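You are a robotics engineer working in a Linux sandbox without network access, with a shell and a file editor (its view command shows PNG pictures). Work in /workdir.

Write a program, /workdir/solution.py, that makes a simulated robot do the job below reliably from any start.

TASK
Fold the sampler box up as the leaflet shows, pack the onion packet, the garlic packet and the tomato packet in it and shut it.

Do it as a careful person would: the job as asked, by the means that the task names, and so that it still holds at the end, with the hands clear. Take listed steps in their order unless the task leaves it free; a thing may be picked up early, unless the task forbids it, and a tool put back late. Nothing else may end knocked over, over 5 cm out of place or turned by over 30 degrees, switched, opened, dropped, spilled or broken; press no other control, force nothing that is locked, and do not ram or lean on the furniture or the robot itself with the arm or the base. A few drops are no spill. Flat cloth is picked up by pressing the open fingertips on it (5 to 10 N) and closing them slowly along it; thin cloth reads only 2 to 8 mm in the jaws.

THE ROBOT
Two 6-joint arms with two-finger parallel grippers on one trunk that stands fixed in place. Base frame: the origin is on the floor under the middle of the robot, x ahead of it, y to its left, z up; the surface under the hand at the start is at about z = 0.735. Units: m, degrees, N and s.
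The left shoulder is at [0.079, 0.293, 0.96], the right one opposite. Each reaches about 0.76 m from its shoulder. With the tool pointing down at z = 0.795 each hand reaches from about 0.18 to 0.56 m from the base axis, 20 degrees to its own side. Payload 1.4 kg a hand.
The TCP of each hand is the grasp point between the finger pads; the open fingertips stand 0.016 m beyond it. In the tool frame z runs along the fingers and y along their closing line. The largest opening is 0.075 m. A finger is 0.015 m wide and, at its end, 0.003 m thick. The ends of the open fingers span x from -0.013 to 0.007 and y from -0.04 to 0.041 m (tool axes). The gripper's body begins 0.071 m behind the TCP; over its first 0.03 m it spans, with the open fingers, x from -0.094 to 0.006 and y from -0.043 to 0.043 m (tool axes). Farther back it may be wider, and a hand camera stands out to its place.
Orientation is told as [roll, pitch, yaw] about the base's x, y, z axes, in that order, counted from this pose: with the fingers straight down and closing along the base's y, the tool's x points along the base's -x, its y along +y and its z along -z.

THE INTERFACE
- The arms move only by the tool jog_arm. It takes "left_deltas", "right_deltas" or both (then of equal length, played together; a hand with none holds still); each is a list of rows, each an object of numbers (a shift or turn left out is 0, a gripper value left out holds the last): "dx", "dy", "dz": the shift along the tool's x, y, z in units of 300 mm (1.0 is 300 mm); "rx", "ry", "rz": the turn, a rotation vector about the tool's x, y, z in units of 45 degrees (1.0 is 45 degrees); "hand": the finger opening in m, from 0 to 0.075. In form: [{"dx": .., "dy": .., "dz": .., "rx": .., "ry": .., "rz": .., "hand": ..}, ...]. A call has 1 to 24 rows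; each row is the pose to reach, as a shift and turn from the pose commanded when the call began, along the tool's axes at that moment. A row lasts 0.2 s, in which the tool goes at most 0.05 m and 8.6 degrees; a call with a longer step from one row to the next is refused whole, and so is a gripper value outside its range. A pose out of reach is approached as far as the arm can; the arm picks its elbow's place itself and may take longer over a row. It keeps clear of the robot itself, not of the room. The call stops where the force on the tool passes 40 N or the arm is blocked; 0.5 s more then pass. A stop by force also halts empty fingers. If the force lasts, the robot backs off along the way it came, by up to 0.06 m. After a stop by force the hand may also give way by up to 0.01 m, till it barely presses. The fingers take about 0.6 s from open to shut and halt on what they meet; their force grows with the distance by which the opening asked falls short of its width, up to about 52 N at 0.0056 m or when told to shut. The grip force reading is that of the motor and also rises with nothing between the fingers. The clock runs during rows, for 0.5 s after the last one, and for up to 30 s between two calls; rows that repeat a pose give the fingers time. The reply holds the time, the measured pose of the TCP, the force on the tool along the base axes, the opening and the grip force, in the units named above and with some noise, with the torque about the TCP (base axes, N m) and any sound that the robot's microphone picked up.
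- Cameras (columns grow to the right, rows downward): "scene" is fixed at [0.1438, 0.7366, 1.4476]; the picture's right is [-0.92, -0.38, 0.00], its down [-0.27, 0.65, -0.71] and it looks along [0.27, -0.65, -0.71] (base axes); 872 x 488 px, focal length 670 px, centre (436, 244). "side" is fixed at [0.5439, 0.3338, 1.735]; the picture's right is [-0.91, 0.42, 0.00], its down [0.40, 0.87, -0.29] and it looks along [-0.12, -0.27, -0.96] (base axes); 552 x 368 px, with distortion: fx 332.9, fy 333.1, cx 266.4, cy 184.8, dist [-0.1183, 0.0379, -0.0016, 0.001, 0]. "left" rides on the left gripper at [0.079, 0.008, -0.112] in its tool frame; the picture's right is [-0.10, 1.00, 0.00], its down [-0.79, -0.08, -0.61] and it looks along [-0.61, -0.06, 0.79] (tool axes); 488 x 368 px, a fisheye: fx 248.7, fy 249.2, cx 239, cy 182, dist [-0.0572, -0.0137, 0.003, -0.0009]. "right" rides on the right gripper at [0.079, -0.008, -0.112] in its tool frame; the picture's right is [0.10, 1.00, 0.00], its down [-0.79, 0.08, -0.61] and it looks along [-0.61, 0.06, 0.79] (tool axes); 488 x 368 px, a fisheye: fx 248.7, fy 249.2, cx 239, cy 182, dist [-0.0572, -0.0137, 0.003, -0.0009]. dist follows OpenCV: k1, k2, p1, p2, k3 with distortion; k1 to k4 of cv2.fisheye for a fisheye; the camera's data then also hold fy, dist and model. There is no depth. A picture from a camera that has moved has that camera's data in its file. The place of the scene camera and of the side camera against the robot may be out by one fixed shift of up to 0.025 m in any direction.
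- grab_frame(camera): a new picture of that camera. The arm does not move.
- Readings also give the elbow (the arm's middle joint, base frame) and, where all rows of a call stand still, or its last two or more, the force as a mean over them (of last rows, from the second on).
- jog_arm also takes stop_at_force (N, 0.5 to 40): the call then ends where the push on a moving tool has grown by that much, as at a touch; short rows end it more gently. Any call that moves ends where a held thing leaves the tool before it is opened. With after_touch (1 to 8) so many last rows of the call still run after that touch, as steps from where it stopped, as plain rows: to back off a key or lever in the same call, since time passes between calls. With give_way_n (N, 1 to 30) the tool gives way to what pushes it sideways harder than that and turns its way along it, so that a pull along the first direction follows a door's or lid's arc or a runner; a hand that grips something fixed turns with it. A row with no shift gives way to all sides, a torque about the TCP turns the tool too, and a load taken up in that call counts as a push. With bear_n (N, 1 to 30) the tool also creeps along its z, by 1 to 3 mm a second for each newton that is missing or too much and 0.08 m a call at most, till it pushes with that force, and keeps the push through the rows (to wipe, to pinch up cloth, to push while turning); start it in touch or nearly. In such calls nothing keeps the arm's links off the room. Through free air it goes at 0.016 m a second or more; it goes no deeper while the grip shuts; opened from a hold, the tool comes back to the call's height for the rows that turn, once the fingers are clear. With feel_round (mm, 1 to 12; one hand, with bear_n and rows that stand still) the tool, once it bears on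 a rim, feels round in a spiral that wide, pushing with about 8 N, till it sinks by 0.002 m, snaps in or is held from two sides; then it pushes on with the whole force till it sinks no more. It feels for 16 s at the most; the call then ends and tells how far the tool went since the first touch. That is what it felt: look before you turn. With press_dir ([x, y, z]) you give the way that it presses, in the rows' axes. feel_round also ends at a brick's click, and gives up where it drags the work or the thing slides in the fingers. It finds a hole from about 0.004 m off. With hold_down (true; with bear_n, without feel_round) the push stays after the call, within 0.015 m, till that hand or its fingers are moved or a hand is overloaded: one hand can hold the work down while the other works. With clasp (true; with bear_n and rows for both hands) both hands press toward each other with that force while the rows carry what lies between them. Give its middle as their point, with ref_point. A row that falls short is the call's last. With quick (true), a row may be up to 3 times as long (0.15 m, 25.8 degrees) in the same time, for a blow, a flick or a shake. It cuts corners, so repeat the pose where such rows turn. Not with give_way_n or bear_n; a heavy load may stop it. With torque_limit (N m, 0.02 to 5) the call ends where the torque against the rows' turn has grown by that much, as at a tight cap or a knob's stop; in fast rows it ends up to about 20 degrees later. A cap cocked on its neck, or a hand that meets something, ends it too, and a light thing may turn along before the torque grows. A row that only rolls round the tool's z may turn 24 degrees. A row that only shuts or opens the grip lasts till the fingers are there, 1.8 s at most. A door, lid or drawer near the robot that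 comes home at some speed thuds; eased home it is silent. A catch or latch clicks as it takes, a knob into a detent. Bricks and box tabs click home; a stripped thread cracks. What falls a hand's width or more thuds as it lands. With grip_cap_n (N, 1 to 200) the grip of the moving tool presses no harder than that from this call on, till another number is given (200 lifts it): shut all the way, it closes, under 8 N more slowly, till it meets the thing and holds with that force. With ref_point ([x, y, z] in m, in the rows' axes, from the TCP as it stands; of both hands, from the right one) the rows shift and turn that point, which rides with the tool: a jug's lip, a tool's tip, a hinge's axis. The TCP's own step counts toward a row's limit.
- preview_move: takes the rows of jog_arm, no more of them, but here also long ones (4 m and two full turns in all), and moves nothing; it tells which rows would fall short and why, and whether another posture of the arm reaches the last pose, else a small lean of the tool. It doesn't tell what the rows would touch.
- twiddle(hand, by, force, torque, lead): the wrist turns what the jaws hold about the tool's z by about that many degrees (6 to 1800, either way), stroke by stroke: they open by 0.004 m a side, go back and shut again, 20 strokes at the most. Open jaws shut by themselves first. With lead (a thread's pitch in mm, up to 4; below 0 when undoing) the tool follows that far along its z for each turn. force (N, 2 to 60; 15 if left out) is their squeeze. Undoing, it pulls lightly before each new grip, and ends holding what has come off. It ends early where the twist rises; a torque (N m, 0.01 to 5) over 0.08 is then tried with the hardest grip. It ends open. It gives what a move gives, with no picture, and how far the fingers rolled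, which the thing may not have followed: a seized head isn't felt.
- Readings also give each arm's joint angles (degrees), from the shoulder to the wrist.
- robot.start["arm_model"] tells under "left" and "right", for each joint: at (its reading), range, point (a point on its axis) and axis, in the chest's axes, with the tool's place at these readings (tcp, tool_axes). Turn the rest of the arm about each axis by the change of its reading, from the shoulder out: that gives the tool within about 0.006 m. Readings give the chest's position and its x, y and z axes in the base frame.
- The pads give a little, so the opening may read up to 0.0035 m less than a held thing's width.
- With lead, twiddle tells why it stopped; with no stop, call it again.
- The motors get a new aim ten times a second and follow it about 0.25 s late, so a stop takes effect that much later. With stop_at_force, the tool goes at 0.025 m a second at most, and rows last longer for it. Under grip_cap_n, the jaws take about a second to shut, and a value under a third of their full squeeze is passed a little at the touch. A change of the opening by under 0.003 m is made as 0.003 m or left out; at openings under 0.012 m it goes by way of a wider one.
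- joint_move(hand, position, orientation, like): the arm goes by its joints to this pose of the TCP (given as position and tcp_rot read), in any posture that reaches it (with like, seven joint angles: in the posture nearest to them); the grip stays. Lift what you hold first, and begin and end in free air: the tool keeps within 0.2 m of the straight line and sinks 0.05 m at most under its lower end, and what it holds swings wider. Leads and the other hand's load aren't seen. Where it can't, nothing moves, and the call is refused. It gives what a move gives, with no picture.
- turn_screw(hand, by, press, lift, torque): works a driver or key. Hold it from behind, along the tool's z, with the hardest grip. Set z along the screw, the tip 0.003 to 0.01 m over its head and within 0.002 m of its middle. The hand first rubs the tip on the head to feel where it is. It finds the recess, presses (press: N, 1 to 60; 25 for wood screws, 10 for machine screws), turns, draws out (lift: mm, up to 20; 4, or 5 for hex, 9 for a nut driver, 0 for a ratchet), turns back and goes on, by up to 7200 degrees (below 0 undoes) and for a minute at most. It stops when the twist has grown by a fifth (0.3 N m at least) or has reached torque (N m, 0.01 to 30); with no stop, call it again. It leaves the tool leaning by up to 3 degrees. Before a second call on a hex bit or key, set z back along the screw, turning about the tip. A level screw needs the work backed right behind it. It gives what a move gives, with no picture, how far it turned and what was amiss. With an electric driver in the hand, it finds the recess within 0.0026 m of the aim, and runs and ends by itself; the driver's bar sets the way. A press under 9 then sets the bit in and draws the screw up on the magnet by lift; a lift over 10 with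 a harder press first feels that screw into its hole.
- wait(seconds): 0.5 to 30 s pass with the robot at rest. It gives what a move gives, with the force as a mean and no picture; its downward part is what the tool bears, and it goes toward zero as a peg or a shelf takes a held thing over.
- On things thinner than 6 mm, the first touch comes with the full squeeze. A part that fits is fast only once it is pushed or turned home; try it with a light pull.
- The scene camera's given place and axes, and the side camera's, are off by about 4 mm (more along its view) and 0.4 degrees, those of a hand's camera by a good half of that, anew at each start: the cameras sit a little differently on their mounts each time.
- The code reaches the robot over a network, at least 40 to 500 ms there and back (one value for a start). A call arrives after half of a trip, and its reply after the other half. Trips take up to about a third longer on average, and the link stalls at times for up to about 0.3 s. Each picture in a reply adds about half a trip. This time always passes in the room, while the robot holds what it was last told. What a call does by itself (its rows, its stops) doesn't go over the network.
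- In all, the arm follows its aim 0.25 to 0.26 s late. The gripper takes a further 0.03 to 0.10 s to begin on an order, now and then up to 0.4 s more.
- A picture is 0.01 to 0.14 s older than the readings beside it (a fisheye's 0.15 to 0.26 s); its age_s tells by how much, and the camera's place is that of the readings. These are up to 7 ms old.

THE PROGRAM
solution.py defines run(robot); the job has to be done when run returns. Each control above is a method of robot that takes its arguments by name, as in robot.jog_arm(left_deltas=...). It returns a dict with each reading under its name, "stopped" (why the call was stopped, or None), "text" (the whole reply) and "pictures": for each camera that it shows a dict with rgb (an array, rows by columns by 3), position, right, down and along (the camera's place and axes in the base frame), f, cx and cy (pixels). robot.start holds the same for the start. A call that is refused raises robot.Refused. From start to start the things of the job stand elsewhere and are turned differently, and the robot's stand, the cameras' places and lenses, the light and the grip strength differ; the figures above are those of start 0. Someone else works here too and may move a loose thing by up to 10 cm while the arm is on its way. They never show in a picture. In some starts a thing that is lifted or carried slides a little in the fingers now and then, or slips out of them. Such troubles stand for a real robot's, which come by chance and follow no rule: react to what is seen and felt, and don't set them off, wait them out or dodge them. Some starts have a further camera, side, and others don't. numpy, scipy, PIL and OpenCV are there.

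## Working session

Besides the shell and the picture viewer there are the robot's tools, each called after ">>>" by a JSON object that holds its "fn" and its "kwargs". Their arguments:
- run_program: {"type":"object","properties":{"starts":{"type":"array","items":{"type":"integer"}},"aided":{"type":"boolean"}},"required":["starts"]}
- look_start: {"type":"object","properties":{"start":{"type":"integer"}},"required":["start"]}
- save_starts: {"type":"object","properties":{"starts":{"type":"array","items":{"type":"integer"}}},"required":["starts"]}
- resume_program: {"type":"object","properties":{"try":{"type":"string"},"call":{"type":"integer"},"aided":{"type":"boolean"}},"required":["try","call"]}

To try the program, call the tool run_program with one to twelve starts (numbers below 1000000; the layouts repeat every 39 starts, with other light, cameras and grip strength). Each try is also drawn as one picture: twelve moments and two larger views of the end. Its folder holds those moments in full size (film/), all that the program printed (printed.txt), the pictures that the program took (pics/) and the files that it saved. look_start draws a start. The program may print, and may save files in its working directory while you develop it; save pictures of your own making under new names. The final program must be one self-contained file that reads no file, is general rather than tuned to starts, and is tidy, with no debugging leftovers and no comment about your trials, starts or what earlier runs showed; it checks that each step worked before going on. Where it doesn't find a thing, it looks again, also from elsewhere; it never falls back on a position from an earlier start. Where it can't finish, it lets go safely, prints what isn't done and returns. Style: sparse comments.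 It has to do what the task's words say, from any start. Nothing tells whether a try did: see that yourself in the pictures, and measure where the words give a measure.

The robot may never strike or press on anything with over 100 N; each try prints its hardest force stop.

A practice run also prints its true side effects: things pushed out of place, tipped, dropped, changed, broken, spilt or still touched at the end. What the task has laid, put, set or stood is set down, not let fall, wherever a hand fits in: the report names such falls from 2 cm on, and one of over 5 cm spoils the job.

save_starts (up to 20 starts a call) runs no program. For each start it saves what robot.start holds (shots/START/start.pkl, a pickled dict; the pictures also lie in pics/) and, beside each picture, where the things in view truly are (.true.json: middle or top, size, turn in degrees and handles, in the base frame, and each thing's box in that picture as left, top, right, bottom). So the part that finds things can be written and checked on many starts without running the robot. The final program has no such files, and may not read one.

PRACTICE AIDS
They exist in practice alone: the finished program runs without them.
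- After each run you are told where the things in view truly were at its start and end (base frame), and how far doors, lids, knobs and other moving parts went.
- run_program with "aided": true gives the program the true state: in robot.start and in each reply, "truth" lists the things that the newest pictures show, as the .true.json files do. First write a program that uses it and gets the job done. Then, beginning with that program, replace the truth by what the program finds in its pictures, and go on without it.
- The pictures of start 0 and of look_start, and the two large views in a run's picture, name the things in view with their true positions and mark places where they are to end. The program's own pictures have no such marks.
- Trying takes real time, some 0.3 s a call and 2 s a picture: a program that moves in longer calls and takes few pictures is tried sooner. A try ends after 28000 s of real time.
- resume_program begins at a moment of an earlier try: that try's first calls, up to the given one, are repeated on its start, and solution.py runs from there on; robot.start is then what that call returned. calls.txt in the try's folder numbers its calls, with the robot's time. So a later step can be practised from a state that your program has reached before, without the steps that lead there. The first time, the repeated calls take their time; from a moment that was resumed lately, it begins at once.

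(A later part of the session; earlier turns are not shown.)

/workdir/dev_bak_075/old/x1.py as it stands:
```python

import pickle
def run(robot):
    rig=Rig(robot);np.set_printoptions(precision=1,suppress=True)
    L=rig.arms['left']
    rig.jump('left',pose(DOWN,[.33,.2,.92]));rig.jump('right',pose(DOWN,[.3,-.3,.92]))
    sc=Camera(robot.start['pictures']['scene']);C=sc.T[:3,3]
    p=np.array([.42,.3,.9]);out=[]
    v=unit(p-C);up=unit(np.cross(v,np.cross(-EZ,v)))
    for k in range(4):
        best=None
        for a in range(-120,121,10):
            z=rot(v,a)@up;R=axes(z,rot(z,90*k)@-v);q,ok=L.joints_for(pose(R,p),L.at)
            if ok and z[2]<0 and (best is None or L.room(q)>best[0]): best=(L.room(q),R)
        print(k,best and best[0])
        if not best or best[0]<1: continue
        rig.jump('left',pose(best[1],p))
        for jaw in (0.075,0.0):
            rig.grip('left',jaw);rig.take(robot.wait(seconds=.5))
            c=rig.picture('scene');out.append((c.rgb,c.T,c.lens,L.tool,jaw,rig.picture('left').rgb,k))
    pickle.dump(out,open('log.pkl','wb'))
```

```bash
cd /workdir/dev && ls -la && wc -l [a-g]_*.py && cat dry.py && cat mk.sh m0.py x1.py
```

```text
total 655484
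drwxr-xr-x 4 agent agent      4096 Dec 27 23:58 .
drwxr-xr-x 9 agent agent      4096 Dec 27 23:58 ..
drwxr-xr-x 2 agent agent      4096 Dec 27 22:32 __pycache__
-rw-r--r-- 1 agent agent     18384 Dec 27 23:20 a_core.py
-rw-r--r-- 1 agent agent     15711 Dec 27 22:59 b_box.py
-rw-r--r-- 1 agent agent      5359 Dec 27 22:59 c_reach.py
-rw-r--r-- 1 agent agent      6059 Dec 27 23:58 c_table.py
-rw-r--r-- 1 agent agent       212 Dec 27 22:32 conv.py
-rw-r--r-- 1 agent agent       908 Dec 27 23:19 d1.txt
-rw-r--r-- 1 agent agent       679 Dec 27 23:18 d2.txt
-rw-r--r-- 1 agent agent     19291 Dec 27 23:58 d_moves.py
-rw-r--r-- 1 agent agent      7643 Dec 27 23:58 devlib.py
-rw-r--r-- 1 agent agent      2468 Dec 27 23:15 dry.py
-rw-r--r-- 1 agent agent     17288 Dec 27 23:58 e_plan.py
-rw-r--r-- 1 agent agent       234 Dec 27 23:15 ed.py
-rw-r--r-- 1 agent agent      1401 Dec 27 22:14 ev.py
-rw-r--r-- 1 agent agent      1135 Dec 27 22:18 ev2.py
-rw-r--r-- 1 agent agent       375 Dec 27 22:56 ev3.py
-rw-r--r-- 1 agent agent       722 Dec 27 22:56 ev4.py
-rw-r--r-- 1 agent agent       887 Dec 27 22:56 ev5.py
-rw-r--r-- 1 agent agent     19312 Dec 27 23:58 f_crew.py
-rw-r--r-- 1 agent agent      7607 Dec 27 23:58 g_job.py
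-rwxr-xr-x 1 agent agent        48 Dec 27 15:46 last.sh
-rw-r--r-- 1 agent agent      1045 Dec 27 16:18 lay.py
-rw-r--r-- 1 agent agent  44824657 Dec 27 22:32 lays.pkl
-rw-r--r-- 1 agent agent       736 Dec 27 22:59 lays.py
-rwxr-xr-x 1 agent agent       229 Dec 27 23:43 lg.sh
-rw-r--r-- 1 agent agent        39 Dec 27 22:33 m0.py
-rwxr-xr-x 1 agent agent       139 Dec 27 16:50 mk.sh
-rw-r--r-- 1 agent agent       595 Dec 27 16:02 mont.py
-rw-r--r-- 1 agent agent      1794 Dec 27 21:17 off.py
-rw-r--r-- 1 agent agent       233 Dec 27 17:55 off2.py
drwxr-xr-x 3 agent agent      4096 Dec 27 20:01 old
-rw-r--r-- 1 agent agent     21699 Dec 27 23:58 p1.py
-rw-r--r-- 1 agent agent       402 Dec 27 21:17 pk.py
-rw-r--r-- 1 agent agent      1864 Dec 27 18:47 s11_a.py
-rw-r--r-- 1 agent agent      1870 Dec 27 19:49 s11_back.py
-rw-r--r-- 1 agent agent      1870 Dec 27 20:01 s11_bears.py
-rw-r--r-- 1 agent agent      1866 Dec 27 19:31 s11_click.py
-rw-r--r-- 1 agent agent      1863 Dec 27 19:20 s11_ears.py
-rw-r--r-- 1 agent agent      1842 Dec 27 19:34 s11_flap.py
-rw-r--r-- 1 agent agent      1861 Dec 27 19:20 s11_inner.py
-rw-r--r-- 1 agent agent      1864 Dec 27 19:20 s11_lift.py
-rw-r--r-- 1 agent agent      1869 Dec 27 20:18 s11_pack.py
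-rw-r--r-- 1 agent agent      1867 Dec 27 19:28 s11_roll.py
-rw-r--r-- 1 agent agent      1866 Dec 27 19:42 s11_sides.py
-rw-r--r-- 1 agent agent      1855 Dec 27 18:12 s11_survey.py
-rw-r--r-- 1 agent agent      1869 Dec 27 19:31 s11_wings.py
-rw-r--r-- 1 agent agent      1863 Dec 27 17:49 s4_sides.py
-rw-r--r-- 1 agent agent      1857 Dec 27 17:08 s4_survey.py
-rw-r--r-- 1 agent agent      1426 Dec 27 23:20 sm.py
-rw-r--r-- 1 agent agent     20928 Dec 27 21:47 st.py
-rw-r--r-- 1 agent agent 625874086 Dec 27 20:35 sv.pkl
-rw-r--r-- 1 agent agent       763 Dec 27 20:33 sv.py
-rw-r--r-- 1 agent agent       648 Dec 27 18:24 t10.py
-rw-r--r-- 1 agent agent       287 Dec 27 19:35 t11.py
-rw-r--r-- 1 agent agent      1028 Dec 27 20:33 t12.py
-rw-r--r-- 1 agent agent      1279 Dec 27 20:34 t13.py
-rw-r--r-- 1 agent agent      1028 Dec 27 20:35 t14.py
-rw-r--r-- 1 agent agent      1063 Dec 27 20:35 t15.py
-rw-r--r-- 1 agent agent       149 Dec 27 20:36 t16.py
-rw-r--r-- 1 agent agent       646 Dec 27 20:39 t17.py
-rw-r--r-- 1 agent agent       793 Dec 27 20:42 t18.py
-rw-r--r-- 1 agent agent       505 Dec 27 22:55 t19.py
-rw-r--r-- 1 agent agent       488 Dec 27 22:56 t20.py
-rw-r--r-- 1 agent agent       688 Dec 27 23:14 t21.py
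-rw-r--r-- 1 agent agent       415 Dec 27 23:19 t22.py
-rw-r--r-- 1 agent agent      1013 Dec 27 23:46 t23.py
-rw-r--r-- 1 agent agent       356 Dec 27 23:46 t24.py
-rw-r--r-- 1 agent agent      1911 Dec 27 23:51 t25.py
-rw-r--r-- 1 agent agent       449 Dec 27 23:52 t26.py
-rw-r--r-- 1 agent agent       626 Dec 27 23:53 t27.py
-rw-r--r-- 1 agent agent       703 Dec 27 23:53 t28.py
-rw-r--r-- 1 agent agent       348 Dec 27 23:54 t29.py
-rw-r--r-- 1 agent agent       855 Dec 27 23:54 t30.py
-rw-r--r-- 1 agent agent       557 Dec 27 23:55 t31.py
-rw-r--r-- 1 agent agent       642 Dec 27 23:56 t32.py
-rw-r--r-- 1 agent agent       595 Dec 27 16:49 t5.py
-rw-r--r-- 1 agent agent       888 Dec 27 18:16 t7.py
-rw-r--r-- 1 agent agent       710 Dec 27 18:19 t8.py
-rw-r--r-- 1 agent agent      1864 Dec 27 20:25 t9.py
-rw-r--r-- 1 agent agent      1704 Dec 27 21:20 thaw.py
-rw-r--r-- 1 agent agent      1434 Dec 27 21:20 tl.py
-rw-r--r-- 1 agent agent      1467 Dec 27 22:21 tv.py
-rw-r--r-- 1 agent agent       226 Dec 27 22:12 x1.py
-rw-r--r-- 1 agent agent       246 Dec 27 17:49 x3.py
-rw-r--r-- 1 agent agent      2127 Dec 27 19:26 x4.py
-rw-r--r-- 1 agent agent       319 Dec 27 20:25 x5.py
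-rw-r--r-- 1 agent agent      1534 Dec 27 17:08 x6.py
-rw-r--r-- 1 agent agent       956 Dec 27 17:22 x7.py
-rw-r--r-- 1 agent agent      2650 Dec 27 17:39 x8.py
-rw-r--r-- 1 agent agent       533 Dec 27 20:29 x9.py
-rw-r--r-- 1 agent agent      1933 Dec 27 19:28 x_roll.py
   428 a_core.py
   320 b_box.py
   103 c_reach.py
   109 c_table.py
   315 d_moves.py
   289 e_plan.py
   353 f_crew.py
   162 g_job.py
  2079 total
from lays import *
I=lambda v:','.join(str(int(round(x))) for x in v)
SH=lambda n:''.join(w[0] for w in n.split()).upper()
class Fake:
    def __init__(s,i): s.start=start(i%39)
class Dry(Job):
    def recover(s): print('!',sys.exc_info()[1],end=' ')
    def holds_packet(s,h): return False
    done=False
    def measure(s,spans):
        if s.done: s.box=s.box.bent({'back wall':88,'lid':92})
    def seek(s,n): return s.packets[n]
    def take(s,n,t): return True
    def mind_packets(s): pass
    def travel(s,**k): pass
    def perform(s,task):
        o=task.options(s,s.box.place,4)
        if not o: print('X',SH(task.name),end=' ');raise Trouble('none')
        c,hand,i,hold=o[0];n=task.name;a=s.box.angles;legs=task.strokes[i];slide=task.touch in (['left side','right side'],['floor','front wall','back wall','lid'])
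        if slide: print('~' if len(task.touch)==2 else 'drag',end='');return hand
        c>.85 and print('%s%s%.1f'%(SH(n),hand[0],c),end=' ')
        top=max(w.box.angles.get(n,0) for l in legs for w in l)
        if 'ear' in n: ch={n:.62*(top-12)}
        elif n in('left side','right side') or 'wing' in n: ch={n:25 if a[n]<4 else 52 if a[n]<40 else 72 if a[n]<60 else 88}
        elif n=='lid flap': ch={n:30 if a[n]<4 else 60}
        elif task.touch==['inner wall','wall top','front wall']: 
            if max(w.box.angles['front wall'] for l in legs for w in l)>80: s.rig.clicks=1;ch={'front wall':89}
            else: ch={'wall top':20 if a['wall top']<4 else 62}
        elif task.touch==FRONT+['floor']: ch={'front wall':89}
        elif task.touch==['inner wall','wall top']: ch={'front wall':40,'wall top':35}
        elif 'wing' in task.touch[-1]: ch={}
        elif n=='lid': ch={'back wall':43}
        elif n=='xx': pass
        else: ch={}
        if task.touch==['left lid wing','right lid wing']: ch={'back wall':25}
        s.box=s.box.bent(ch);s.done=task.touch==['lid','lid flap','back wall'];return hand
    def slide(s,t):
        r=Job.slide(s,t)
        if r: print('(%s)'%I(s.box.place*[100,100,1]),end=' ')
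        return r
if __name__=='__main__':
  D=layouts()
  for k in map(int,sys.argv[1:]):
    j=Dry(Fake(k));j.rig.rest=lambda s:0;j.box,j.packets,j.table=D[k];box=j.box;t0=time.time()
    print('#',k,I(box.place*[100,100,1]),'edge %.2f:'%j.table.edge,end=' ')
    try:
        for f in j.steps()[1:]: f()
    except Trouble as e: print('FAIL',e,end=' ')
    print('%.0fs'%(time.time()-t0),flush=True)
#!/bin/bash
cd /workdir/dev; cat [a-g]_*.py devlib.py "$@" > ../solution.py; python3 -m py_compile ../solution.py && rm -rf ../__pycache__
def main(robot):
    chain(Job(robot))
def main(robot):
    crew=resume(robot);VERBOSE[0]=1
    try: crew.perform(crew.prepare([shut_task(crew.box)]))
    except Trouble as e: crew.snag=e;crew.recover()
    crew.measure({});crew.rig.rest(10);print(astr(tangles()))
```

```bash
cd /workdir/dev && cat g_job.py
```

```text
# ---------------------------------------------------------------- the job

EARS = [name for name in NAMES if 'ear' in name]
WINGS = [name for name in NAMES if 'wing' in name]
SLOTS = (-60, 60, 0)


class Job(Crew):
    def mishap(self, trouble):
        """Get clear after a stroke has broken off; unless the card merely slid off the fingers, another is tried next."""
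        if 'left the tool' not in str(trouble):
            self.setbacks.append(self.box.place)
        self.recover()

    def attempt(self, tasks, spans, tallest=()):
        """Do whichever of the tasks goes best and see what came of it. spans(name) tells what that may have moved,
        `tallest` the angles at which the card would be most in the way."""
        task = None
        try:
            task = self.prepare(tasks)
            self.perform(task)
            self.box = self.box.bent(dict(tallest))
        except Trouble as trouble:
            self.mishap(trouble)
        self.measure(spans(task.name) if task else {})

    def bend(self, goals, make, spans, tries):
        """Work on creases until each of them rests beyond its goal."""
        def lack():
            return {name: goal - self.bend_of(name) for name, goal in goals.items() if self.bend_of(name) < goal}
        self.setbacks = []
        for _ in range(tries):
            before, setbacks = lack(), len(self.setbacks)
            if not before:
                return
            self.attempt([make(name) for name in before], spans)
            if len(lack()) < len(before) or sum(lack().values()) < sum(before.values()) - 2.5:
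                self.setbacks = []
            elif len(self.setbacks) == setbacks:
                self.setbacks.append(self.box.place)
        if lack():
            raise Trouble('the %s will not stay folded' % min(lack()))

    def bend_of(self, name):
        return self.box.slope(name) if name == 'inner wall' else self.box.angles[name]

    def upward(self, name):
        return {name: (max(self.box.angles[name] - 20, -5), 112)}

    def fold_sides(self):
        self.bend({'left side': 78, 'right side': 78}, lambda name: nip_task(self.box, name, 160), self.upward, 24)

    def fold_ears(self, names=EARS, back=60):
        self.bend({name: 60 if 'front' in name else back for name in names}, lambda name: ear_task(self.box, name, 135 if 'front' in name else 170),
                  lambda name: {PANELS[name].parent: (65, 95), **self.upward(name)}, 3 * len(names) + 6)

    def lock_front(self):
        self.bend({'inner wall': 55}, lambda name: nip_task(self.box, name, 138), lambda name: self.upward('wall top'), 18)
        spans = {'left side': (65, 95), 'right side': (65, 95), 'front wall': (0, 95), 'wall top': (0, 185)}
        for _ in range(12):
            if self.box.angles['front wall'] < 28:
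                self.attempt([lift_task(self.box)], lambda name: {**spans, 'front wall': (0, 66), 'wall top': (0, 100)})
                continue
            self.attempt([roll_task(self.box)], lambda name: spans)
            if self.box.angles['front wall'] > 78:
                break
        else:
            raise Trouble('the front wall will not stay up')
        self.box = self.box.bent({**dict.fromkeys(STANDING, 90)})
        self.setbacks = []
        for _ in range(4):
            self.attempt([click_task(self.box)], lambda name: {})
            if self.rig.clicks:
                break
        self.measure({'front wall': (20, 95), 'wall top': (60, 185)})
        if self.box.angles['front wall'] < 78:
            raise Trouble('the front wall is not locked')
        self.box = self.box.bent({**dict.fromkeys(STANDING, 90)})

    def tuck_back_ears(self):
        self.fold_ears([name for name in EARS if 'back' in name], 85)

    def fold_lid_edges(self):
        self.bend({**dict.fromkeys(WINGS, 85), 'lid flap': 50}, lambda name: nip_task(self.box, name, 105 if name == 'lid flap' else 170), self.upward, 18)

    def raise_back(self):
        self.bend({'back wall': 34}, lambda name: back_task(self.box), lambda name: {'back wall': (0, 70), 'lid': (-12, 25)}, 8)

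    def take(self, name, task):
        """Grip a packet and lift it. Gives the Way at which it was gripped."""
        hand, packet = task.hands[0], self.packets[name]
        self.travel(**{hand: Way(shifted(packet @ task.take, 0.08 * EZ), 0.073), other(hand): Way(self.parks[other(hand)], 0.075)})
        cams = [self.rig.picture(hand)]
        seen = {n: find_packet(cams, n, known[:3, 3], 0.05, 0.0015, known[2, 3]) for n, known in self.packets.items()}
        found, score = seen.pop(name)
        across, along, _ = carry(inv(found), packet[:3, 3])
        if score < 0.36 or abs(across) > 0.025 or gap(found, packet)[1] > 15:
            raise Trouble('the %s packet is not where it was' % name)
        shift, jaw = straddle(found, [T for T, score in seen.values() if score > 0.45])
        way = Way(shifted(found @ task.take, shift + found[:3, 1] * (along - np.clip(along, -0.012, 0.012))), jaw)
        self.rig.move(0.08, **{hand: [way.free(0.035 * EZ)]})
        self.arms[hand].learn()
        self.rig.move(0.05, **{hand: [way]})
        way = way.but(jaw=0.052, order=0)
        self.rig.move(squeeze=10, **{hand: [way]})
        self.rig.rest(0.5)
        if not self.holds_packet(hand):
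            raise Trouble('the %s hand missed the %s packet' % (hand, name))
        self.rig.move(0.08, **{hand: [way.free(0.1 * EZ)]})
        return way

    def holds_packet(self, hand):
        return 0.044 < self.arms[hand].opening < 0.055

    def stow(self, name, misses):
        """Carry a packet to the freest place in the box; if that fails, lay it back where it came from."""
        taken = self.packed.values()
        slot = max(SLOTS, key=lambda slot: min([50] + [abs(slot - x) for x in taken]))
        tasks = pack_tasks(self, self.packets[name], slot, any(abs(slot - x) < 44 for x in taken))
        task = self.prepare(tasks[misses // 2 % max(len(tasks), 1):])
        hand, way = task.hands[0], self.take(name, task)
        self.laden = hand
        try:
            self.perform(task)
            self.packets[name] = shifted(self.box.T, self.box.T[:3, 0] * slot / 1000)
        except Trouble:
            self.rig.rest(1)
            if self.holds_packet(hand):
                self.recover()
                self.travel(**{hand: way.free(0.1 * EZ)})
                self.rig.move(0.05, **{hand: [way, way.but(jaw=0.073, order=None), Way(shifted(way.T, 0.07 * EZ), 0.073)]})
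            raise
        finally:
            self.laden = None

    def pack(self):
        for name in list(self.packets):
            self.setbacks = []
            for misses in range(9):
                self.track(name)
                if name in self.packed:
                    break
                try:
                    self.stow(name, misses)
                except Trouble as trouble:
                    self.mishap(trouble)
                self.measure({})
            else:
                raise Trouble('the %s packet is not in the box' % name)

    def shut(self):
        self.setbacks = []
        for _ in range(6):
            self.attempt([shut_task(self.box)], lambda name: {'back wall': (22, 92), 'lid': (-6, 100), 'lid flap': (0, 100)}, {'back wall': 60, 'lid': 56})
            if self.box.slope('lid') > 171:
                return
        raise Trouble('the lid will not stay shut')

    def steps(self):
        return [self.survey, self.fold_sides, self.fold_ears, self.lock_front, self.tuck_back_ears, self.fold_lid_edges, self.raise_back, self.pack, self.shut]
```

```bash
cd /workdir/dev && cat f_crew.py
```

```text
# ---------------------------------------------------------------- getting about

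VIEWS = ((0, 0.2, (0, 0)), (70, 0.13, (5, 15)), (-70, 0.13, (5, -15)), (0, 0.11, (20, 0)))


def facing(arm, point):
    """Axes over a point with y toward the arm's foot and z up."""
    y = unit(np.r_[arm.points[0, :2] - point[:2], 0])
    return pose(np.column_stack([np.cross(y, EZ), y, EZ]), point)


class Crew:
    """Both hands at the table: where things are, and how the arms get about between them."""

    def __init__(self, robot):
        self.rig = Rig(robot)
        self.arms = self.rig.arms
        self.box = self.table = self.laden = None
        self.packets, self.packed, self.extra, self.setbacks = {}, {}, {}, []
        self.parks = {h: pose(rot(EZ, s * 5) @ DOWN, (0.3, s * 0.33, TABLE + 0.24)) for h, s in zip(HANDS, (1, -1))}

    def room_for(self, hand, T, jaw):
        """Clearances of an arm in free air: from the table, its joints' limits, tall things and the card, and that of its load."""
        spare, spheres = limb(self.arms[hand], T, jaw)
        rooms = [(spheres[..., 9:, :] @ [0, 0, 1, -1]).min(-1) - TABLE - 0.03, (spare - 3) / 800]
        if self.table:
            rooms.append(self.table.overhead(spheres))
        if self.box:
            rooms.append(arm_off_card(self.box, T, jaw, spheres) - 0.008)
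        if hand == self.laden:
            rooms.append(off_card(self.box, carry(T, TIP[None]), 0.06))
        return np.stack(rooms, -1)

    def stops(self, hand, start, end):
        """Joint angles at which an arm may halt: the two ends, its park, and each end lifted, swung out and drawn in."""
        arm = self.arms[hand]
        park = posture(arm, self.parks[hand])[0] - arm.offset
        stops = [start, end, park]
        for q in (start, end):
            lifted, spare, _ = posture(arm, shifted(arm.fk(q), 0.07 * EZ))
            stops += [lifted] * int(spare > 3) + [q + np.radians([swing, -14, 0, 6, 0, 0]) for swing in (0, -25)] + [np.r_[q[0], park[1:4], q[4:]]]
        return np.array(stops[:2] + [np.clip(q, arm.limits[:, 0] + 0.08, arm.limits[:, 1] - 0.08) for q in stops[2:]])

    def route(self, stops, jaws, barred):
        """The shortest clear row of stops for both arms."""
        @lru_cache(maxsize=None)
        def leg(k, i, j):
            arm = self.arms[HANDS[k]]
            T = arm.fk(np.linspace(stops[k][i], stops[k][j], 20) + arm.offset)
            room = self.room_for(HANDS[k], T, jaws[k])
            return limb(arm, T, jaws[k])[1], (room > np.minimum(0, np.minimum(room[0] * (i < 2), room[-1] * (j < 2))) - 0.002).all()
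        left, right = (np.abs(s[:, None] - s).max(-1) for s in stops)
        left, right = left[:, None, :, None], right[None, :, None, :]
        length = np.maximum(left, right) + 0.2 * (left + right)
        least = min(0.03, *(apart(leg(0, i, i)[0][0], leg(1, i, i)[0][0]) for i in (0, 1))) - 0.003
        queue, done = [(0, 0, [(0, 0)], True)], set()
        while queue:
            _, cost, route, checked = heapq.heappop(queue)
            here = route[-1]
            if here in done:
                continue
            if not checked:
                (A, free_a), (B, free_b) = (leg(k, route[-2][k], here[k]) for k in (0, 1))
                between = apart(A, B)
                if free_a and free_b and between.min() > least and route[-2:] not in barred:
                    cost += 30 * np.maximum(0.07 - between, 0).mean()
                    heapq.heappush(queue, (cost + length[here][1, 1], cost, route, True))
            elif here == (1, 1):
                return route
            else:
                done.add(here)
                for node, step in np.ndenumerate(length[here] + cost + 0.1):
                    heapq.heappush(queue, (step + length[node][1, 1], step, route + [node], False))
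        raise Trouble('no clear way for the arms')

    def travel(self, **goals):
        """Bring hands to Ways in free air, round each other and over the card."""
        arms, barred = list(self.arms.values()), []
        if self.box and any(hand_off_card(self.box, way.T, way.jaw) < -0.001 for way in goals.values()):
            raise Trouble('the box is in the way')
        ends = [arm.reaching(goals[h].T, posture(arm, goals[h].T)[0]) if h in goals else arm.q_goal for h, arm in self.arms.items()]
        grips = [goals[h].grip if h in goals and h != self.laden else arm.jaw for h, arm in self.arms.items()]
        stops = [self.stops(arm.name, arm.q_goal, end) for arm, end in zip(arms, ends)]

        def along(route, k, shares):
            return [stops[k][a[k]] + (stops[k][b[k]] - stops[k][a[k]]) * s for a, b in zip(route, route[1:]) for s in shares(a, b)]

        def allowed(route):
            shares = np.linspace(0, 1, 24 // (len(route) - 1) + 1)[1:]
            return self.rig.allowed(**{arm.name: [Way(arm.fk(q + arm.offset)) for q in along(route, k, lambda a, b: shares)] for k, arm in enumerate(arms)})

        def eased(a, b):
            span = max(np.abs((stops[k][b[k]] - stops[k][a[k]]) * [14, 14, 11, 8.5, 8.5, 8.5]).max() for k in (0, 1))
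            s = np.linspace(0, 1, int(span) + 3)[1:]
            return s + 0.6 * s * (1 - s) * (2 * s - 1)
        while True:
            route = self.route(stops, [max(arm.opening, grip) for arm, grip in zip(arms, grips)], barred)
            if allowed(route):
                break
            if len(barred) > 7:
                raise Trouble('no clear way for the arms')
            end = next((n for n in range(2, len(route)) if not allowed(route[:n])), len(route))
            barred.append(route[end - 2:end])
        for arm in arms:
            arm.lag = LAG.copy()
        self.rig.follow({arm.name: [(q, grips[k], np.zeros(6)) for q in along(route, k, eased)] for k, arm in enumerate(arms)})

    def park(self):
        self.travel(**{h: Way(self.parks[h], 0.075) for h in HANDS})

    def recover(self):
        """Open the hands unless one carries a packet, draw them off whatever they touch, and park them."""
        for h, arm in self.arms.items():
            for step in range(5):
                low = arm.tool[2, 3] < TABLE + 0.13
                with contextlib.suppress(Trouble):
                    if low and step == 0 and 0.0015 < arm.opening < 0.07 and h != self.laden:
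                        self.rig.move(0.08, squeeze=200, **{h: [Way(arm.tool, min(arm.opening + 0.02 + 0.05 * (arm.opening > 0.014), 0.075))] * 2})
                    elif low and step:
                        way = Way(arm.tool, arm.jaw)
                        self.rig.move(0.08, **{h: [way.back(0.04) if self.rig.allowed(**{h: [way.back(0.04)]}) else way.free(0.03 * EZ)]})
        for _ in range(3):
            with contextlib.suppress(Trouble):
                self.park()
                break
        for h, arm in self.arms.items():
            if not arm.synced or gap(arm.tool, self.parks[h])[0] > 0.05:
                with contextlib.suppress(Trouble):
                    self.rig.jump(h, shifted(self.parks[h], 0.01 * EZ))

    # ------------------------------------------------------------ looking

    def viewpoint(self, hand, point, roll=0, height=0.17, lean=(0, 0), avoid=None):
        """A pose in easy reach from which a hand's camera has the point well in its picture."""
        arm = self.arms[hand]
        frame = facing(arm, point)
        options = []
        for back, out, rise in itertools.product(np.arange(0, 0.4, 0.02), (0, 12, 24), (0, 0.05)):
            R = leaning(frame, 90 + roll, lean[0] + out, lean[1])
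            options.append((back + out / 300 + 2 * rise, pose(R, point + (height + rise) * EZ + (back + 0.3 * height - 0.03) * frame[:3, 1])))
        T = np.array([T for _, T in options])
        spare, spheres = limb(arm, T, 0.075)
        room = self.room_for(hand, T, 0.075).min(-1)
        score = np.minimum(spare, 12) / 20 - [c for c, _ in options] + 10 * np.minimum(room - 0.01, 0) - (room < 0)
        if avoid is not None:
            score += 20 * np.minimum(apart(spheres, avoid) - 0.07, 0)
        return Way(T[score.argmax()], 0.075)

    def gaze(self, point, hands=HANDS, **how):
        """Pictures of a point from the hands, which go where they see it; the nearer hand has the first choice."""
        goals, avoid = {h: Way(self.parks[h], 0.075) for h in HANDS}, None
        for h in sorted(hands, key=lambda h: np.linalg.norm(self.arms[h].points[0] - point)):
            if len(hands) == 1:
                avoid = limb(self.arms[other(h)], self.parks[other(h)], 0.075)[1]
            view = self.viewpoint(h, point, avoid=avoid, **how)
            spheres = limb(self.arms[h], view.T, 0.075)[1]
            if avoid is None or apart(spheres, avoid) > 0.06:
                goals[h], avoid = view, spheres
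        try:
            self.travel(**goals)
        except Trouble:
            self.recover()
        return [self.rig.picture(h) for h in hands]

    def survey(self):
        """Find the blank, and take from views of it how the arms and cameras truly stand."""
        rig, arms = self.rig, list(self.arms.values())
        for h, arm in self.arms.items():
            rig.jump(h, shifted(arm.tool, 0.01 * EZ))
        near = [rig.picture(h) for h in HANDS]
        self.park()
        for _ in range(3):
            fixed, cams = [[rig.picture(c)] for c in rig.cameras], []
            self.box = locate(near + [shots[0] for shots in fixed], Box.lying(0.4, 0.1, 0), range(-180, 180, 6), 0.6)
            for h in HANDS:
                for roll, height, lean in VIEWS:
                    cams += self.gaze(carry(self.box.T, mm(0, 50, 0)), [h], roll=roll, height=height, lean=lean)
                for c, shots in zip(rig.cameras, fixed):
                    shots.append(rig.picture(c))
            cams = [max(shots, key=lambda cam: support([cam], self.box)[1] * (1.3 if cam is shots[0] else 1)) for shots in fixed] + cams
            self.box = fit(cams, self.box, reaches=(24, 16, 10, 6, 4, 3, 2, 2), sway=(0.0015, 0.005), arms=arms)
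            if min(agreement(cams[-4:], self.box), agreement(cams[-8:-4], self.box)) > 0.6:
                break
            for arm in arms:
                arm.offset, arm.seat = np.zeros(6), np.eye(4)
            self.park()
            near = [rig.picture(h) for h in HANDS]
        else:
            raise Trouble('the blank is not to be seen')
        rig.places = {c: cam.T for c, cam in zip(rig.cameras, cams)}
        self.packets = {name: find_packet(cams, name, (0.48, -0.15), 0.36, 0.004)[0] for name in PACKETS}
        self.packets = {name: self.seek(name) for name in PACKETS}
        self.table = map_table(cams, self.box, self.packets.values())

    def seek(self, name):
        """Where a packet lies: looked for where it was, then all over the table from several places."""
        spots = [self.packets[name][:3, 3], self.box.T[:3, 3], *(np.array([0.45, y, TABLE]) for y in (-0.3, -0.1, 0.1, 0.3))]
        for spot, roll in zip(spots * 2, [0] * len(spots) + [60] * len(spots)):
            cams = self.gaze(spot, ['left' if spot[1] > 0.05 else 'right'], roll=roll)
            packet, score = find_packet(cams, name, spot, 0.16)
            if score > 0.45:
                if self.table is None or self.table.at(self.table.tray, packet[:3, 3]):
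                    return packet
                return find_packet(cams, name, packet[:3, 3], 0.03, height=TABLE + 0.002)[0]
        raise Trouble('the %s packet is not to be seen' % name)

    def track(self, name):
        """Find a packet, and note how far along the box it lies or else where it is on the table."""
        packet = self.packets[name] = self.seek(name)
        x, y, _ = carry(inv(self.box.T), packet[:3, 3])
        if abs(x) < 0.082 and abs(y - 0.003) < 0.042:
            self.packed[name] = 1000 * x
            del self.packets[name]
        elif self.box.cast(packet[:3, 3] + EZ, packet[None, :3, 3]).min() == np.inf:
            self.table.add(tray_under([packet]))

    def mind_packets(self):
        """Bring the map up to date with the packets that lie outside the box."""
        if self.packets:
            cams = self.gaze(np.mean([packet[:3, 3] for packet in self.packets.values()], 0), ['right'])
        for name, known in list(self.packets.items()):
            packet, score = find_packet(cams, name, known[:3, 3], 0.03)
            if score < 0.35 or gap(packet, known)[0] > 0.015:
                self.track(name)

    def measure(self, spans):
        """Find the box anew, with the creases that may have moved within their spans."""
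        cams, height = [self.rig.picture(c) for c in HANDS], max(0.17, self.box.cloud()[:, 2].max() - TABLE + 0.075)
        for roll in (0, 50, -50):
            cams += self.gaze(self.box.cloud(list(spans) or ['floor']).mean(0) * [1, 1, 0] + TABLE * EZ, roll=roll, height=height)
            cams += [self.rig.picture(c) for c in self.rig.cameras]
            share, box = read_box(cams, self.box, spans)
            if share < 0.75:
                moved = locate(cams[-2 - len(self.rig.cameras):], box, box.place[2] + np.arange(-42, 43, 6), 0.18 + abs(roll) / 300)
                share, box = max((share, box), read_box(cams, moved, spans), key=lambda found: found[0])
            if share > 0.6:
                self.box = box
                return
            cams = []
        raise Trouble('the box is not to be made out')

    # ------------------------------------------------------------ running strokes

    def ill_luck(self, place):
        """How often the present step has failed with the box at or near a place."""
        return sum(np.exp(-np.sum((shift_to(failed, place) / [0.06, 0.06, 25]) ** 2)) for failed in self.setbacks)

    def approach(self, task):
        """Bring the hands over the start of the best stroke, and aim it by a last look."""
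        trusted = False
        for _ in range(8):
            G, options = planar(self.box.place), task.options(self, self.box.place, 4)
            if not options:
                break
            _, hand, i, hold = options[int(self.ill_luck(self.box.place) + 0.5) % len(options)]
            helper = Way(self.parks[other(hand)], 0.075) if hold is None else Way(shifted(G @ hold, 0.06 * EZ))
            try:
                self.travel(**{hand: task.strokes[i][0][0].moved(G).free(0.045 * EZ), other(hand): helper})
            except Trouble:
                self.setbacks.append(self.box.place)
                self.recover()
                continue
            share, box = read_box([self.rig.picture(c) for c in (hand, 'scene')], self.box, {})
            if share < 0.6 and not trusted:
                self.measure({})
                trusted = gap(G, planar(self.box.place))[0] < 0.01
                continue
            self.box = box
            distance, angle = gap(G, planar(box.place))
            if distance + angle / 300 > 0.02:
                continue
            G, paths = planar(box.place), []
            for leg in task.strokes[i]:
                paths.append({hand: [way.moved(G) for way in leg]})
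                if hold is not None:
                    paths[-1][other(hand)] = [task.holds.beside(hold, way).moved(G) for way in leg]
            whole = {h: [way for path in paths for way in path[h]] for h in paths[0]}
            if self.rig.allowed(**{h: [ways[0].free(0.012 * EZ), *ways[::len(ways) // 22 + 1], ways[-1].free(0.035 * EZ)] for h, ways in whole.items()}):
                return hand, task.strokes[i], paths
            self.setbacks.append(self.box.place)
        raise Trouble('no way to get at the %s' % task.name)

    def perform(self, task):
        hand, legs, paths = self.approach(task)
        off = self.box.T[:3, :3] @ task.holds.off if task.holds else 0
        self.rig.move(**legs[0].options, **{h: [ways[0] if h == hand else ways[0].free(off)] for h, ways in paths[0].items()})
        for h, (way,) in paths[0].items():
            self.arms[h].learn()
            if h != hand:
                self.rig.move(0.08, **{h: [way.but(force=0.2 * way.force, speed=0.015), way]})
        for leg, path in zip(legs[1:], paths[1:]):
            if not (leg.unless and leg.unless(self.rig, self.arms[hand])):
                self.run(hand, leg, path, task.persist)
        self.rig.move(0.12, **{h: [ways[-1].free(z * EZ) for z in ((0.015, 0.035) if h == hand else (0, 0.06))] for h, ways in paths[-1].items()})
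        if not self.arms[hand].synced:
            self.recover()

    def run(self, hand, leg, path, persist):
        pushes = {hand: -EZ, **({other(hand): unit(path[other(hand)][-1].force)} if leg[-1].aid else {})}
        self.extra = {h: self.extra.get(h, 0) * bool(leg.firm) for h in pushes}

        def follow(first, retries=3 * persist):
            more = {h: self.extra[h] * pushes[h] if h in pushes else 0 for h in path}
            try:
                self.rig.move(**{'speed': 0.06, **leg.options}, **{h: [w.but(force=w.force + more[h]) for w in ways[first:]] for h, ways in path.items()})
            except Trouble as trouble:
                if not retries or 'left the tool' not in str(trouble):
                    raise
                follow(max(first, np.argmin([gap(way.T, self.arms[hand].tool)[0] for way in path[hand]])), retries - 1)
        follow(0)
        for _ in range(4 if leg.firm else 0):
            short = {h: (carry(path[h][-1].T, path[h][-1].at) - carry(self.arms[h].tool, path[h][-1].at)) @ pushes[h] for h in pushes}
            extra = {h: np.clip(self.extra[h] + 190 * short[h], -max(path[h][-1].force @ pushes[h], 0), leg.firm)
                     for h in pushes if not -0.004 < short[h] < 0.003}
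            if all(abs(extra[h] - self.extra[h]) < 0.3 for h in extra):
                break
            self.extra.update(extra)
            follow(len(leg) - 1)
        if leg.rest:
            self.rig.rest(leg.rest)
        if leg.finds and not leg.finds[0] < self.arms[hand].opening < leg.finds[1]:
            raise Trouble('the %s hand missed its grip' % hand)

    def slide(self, target):
        """Bring the box to a place, or a part of the way there; tells whether there was a way."""
        route = route_to(self.table, self.box, target)
        for count in (9, 7, 5, 3) if route is not None else ():
            task = slide_task(self.box, route[:count])
            if task.options(self, self.box.place):
                self.perform(task)
                self.box = Box.lying(*route[count - 1], self.box.angles)
                self.measure({})
                return count
        return 0

    def prepare(self, tasks):
        """The task that goes best, after the box has been brought to where one goes well."""
        if not tasks:
            raise Trouble('it is out of reach')
        for good in (0.9, 1.3, 1.8, 2.5):
            now = min(task.cost(self, self.box.place) for task in tasks) + self.ill_luck(self.box.place) / 4
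            if now < good:
                break
            for n, place in zip(range(12), stations(self, tasks, min(now - 0.15, 2.4))):
                if n == 0 and good == 0.9:
                    self.mind_packets()
                if self.slide(place):
                    break
            else:
                break
        return min(tasks, key=lambda task: task.cost(self, self.box.place))
```

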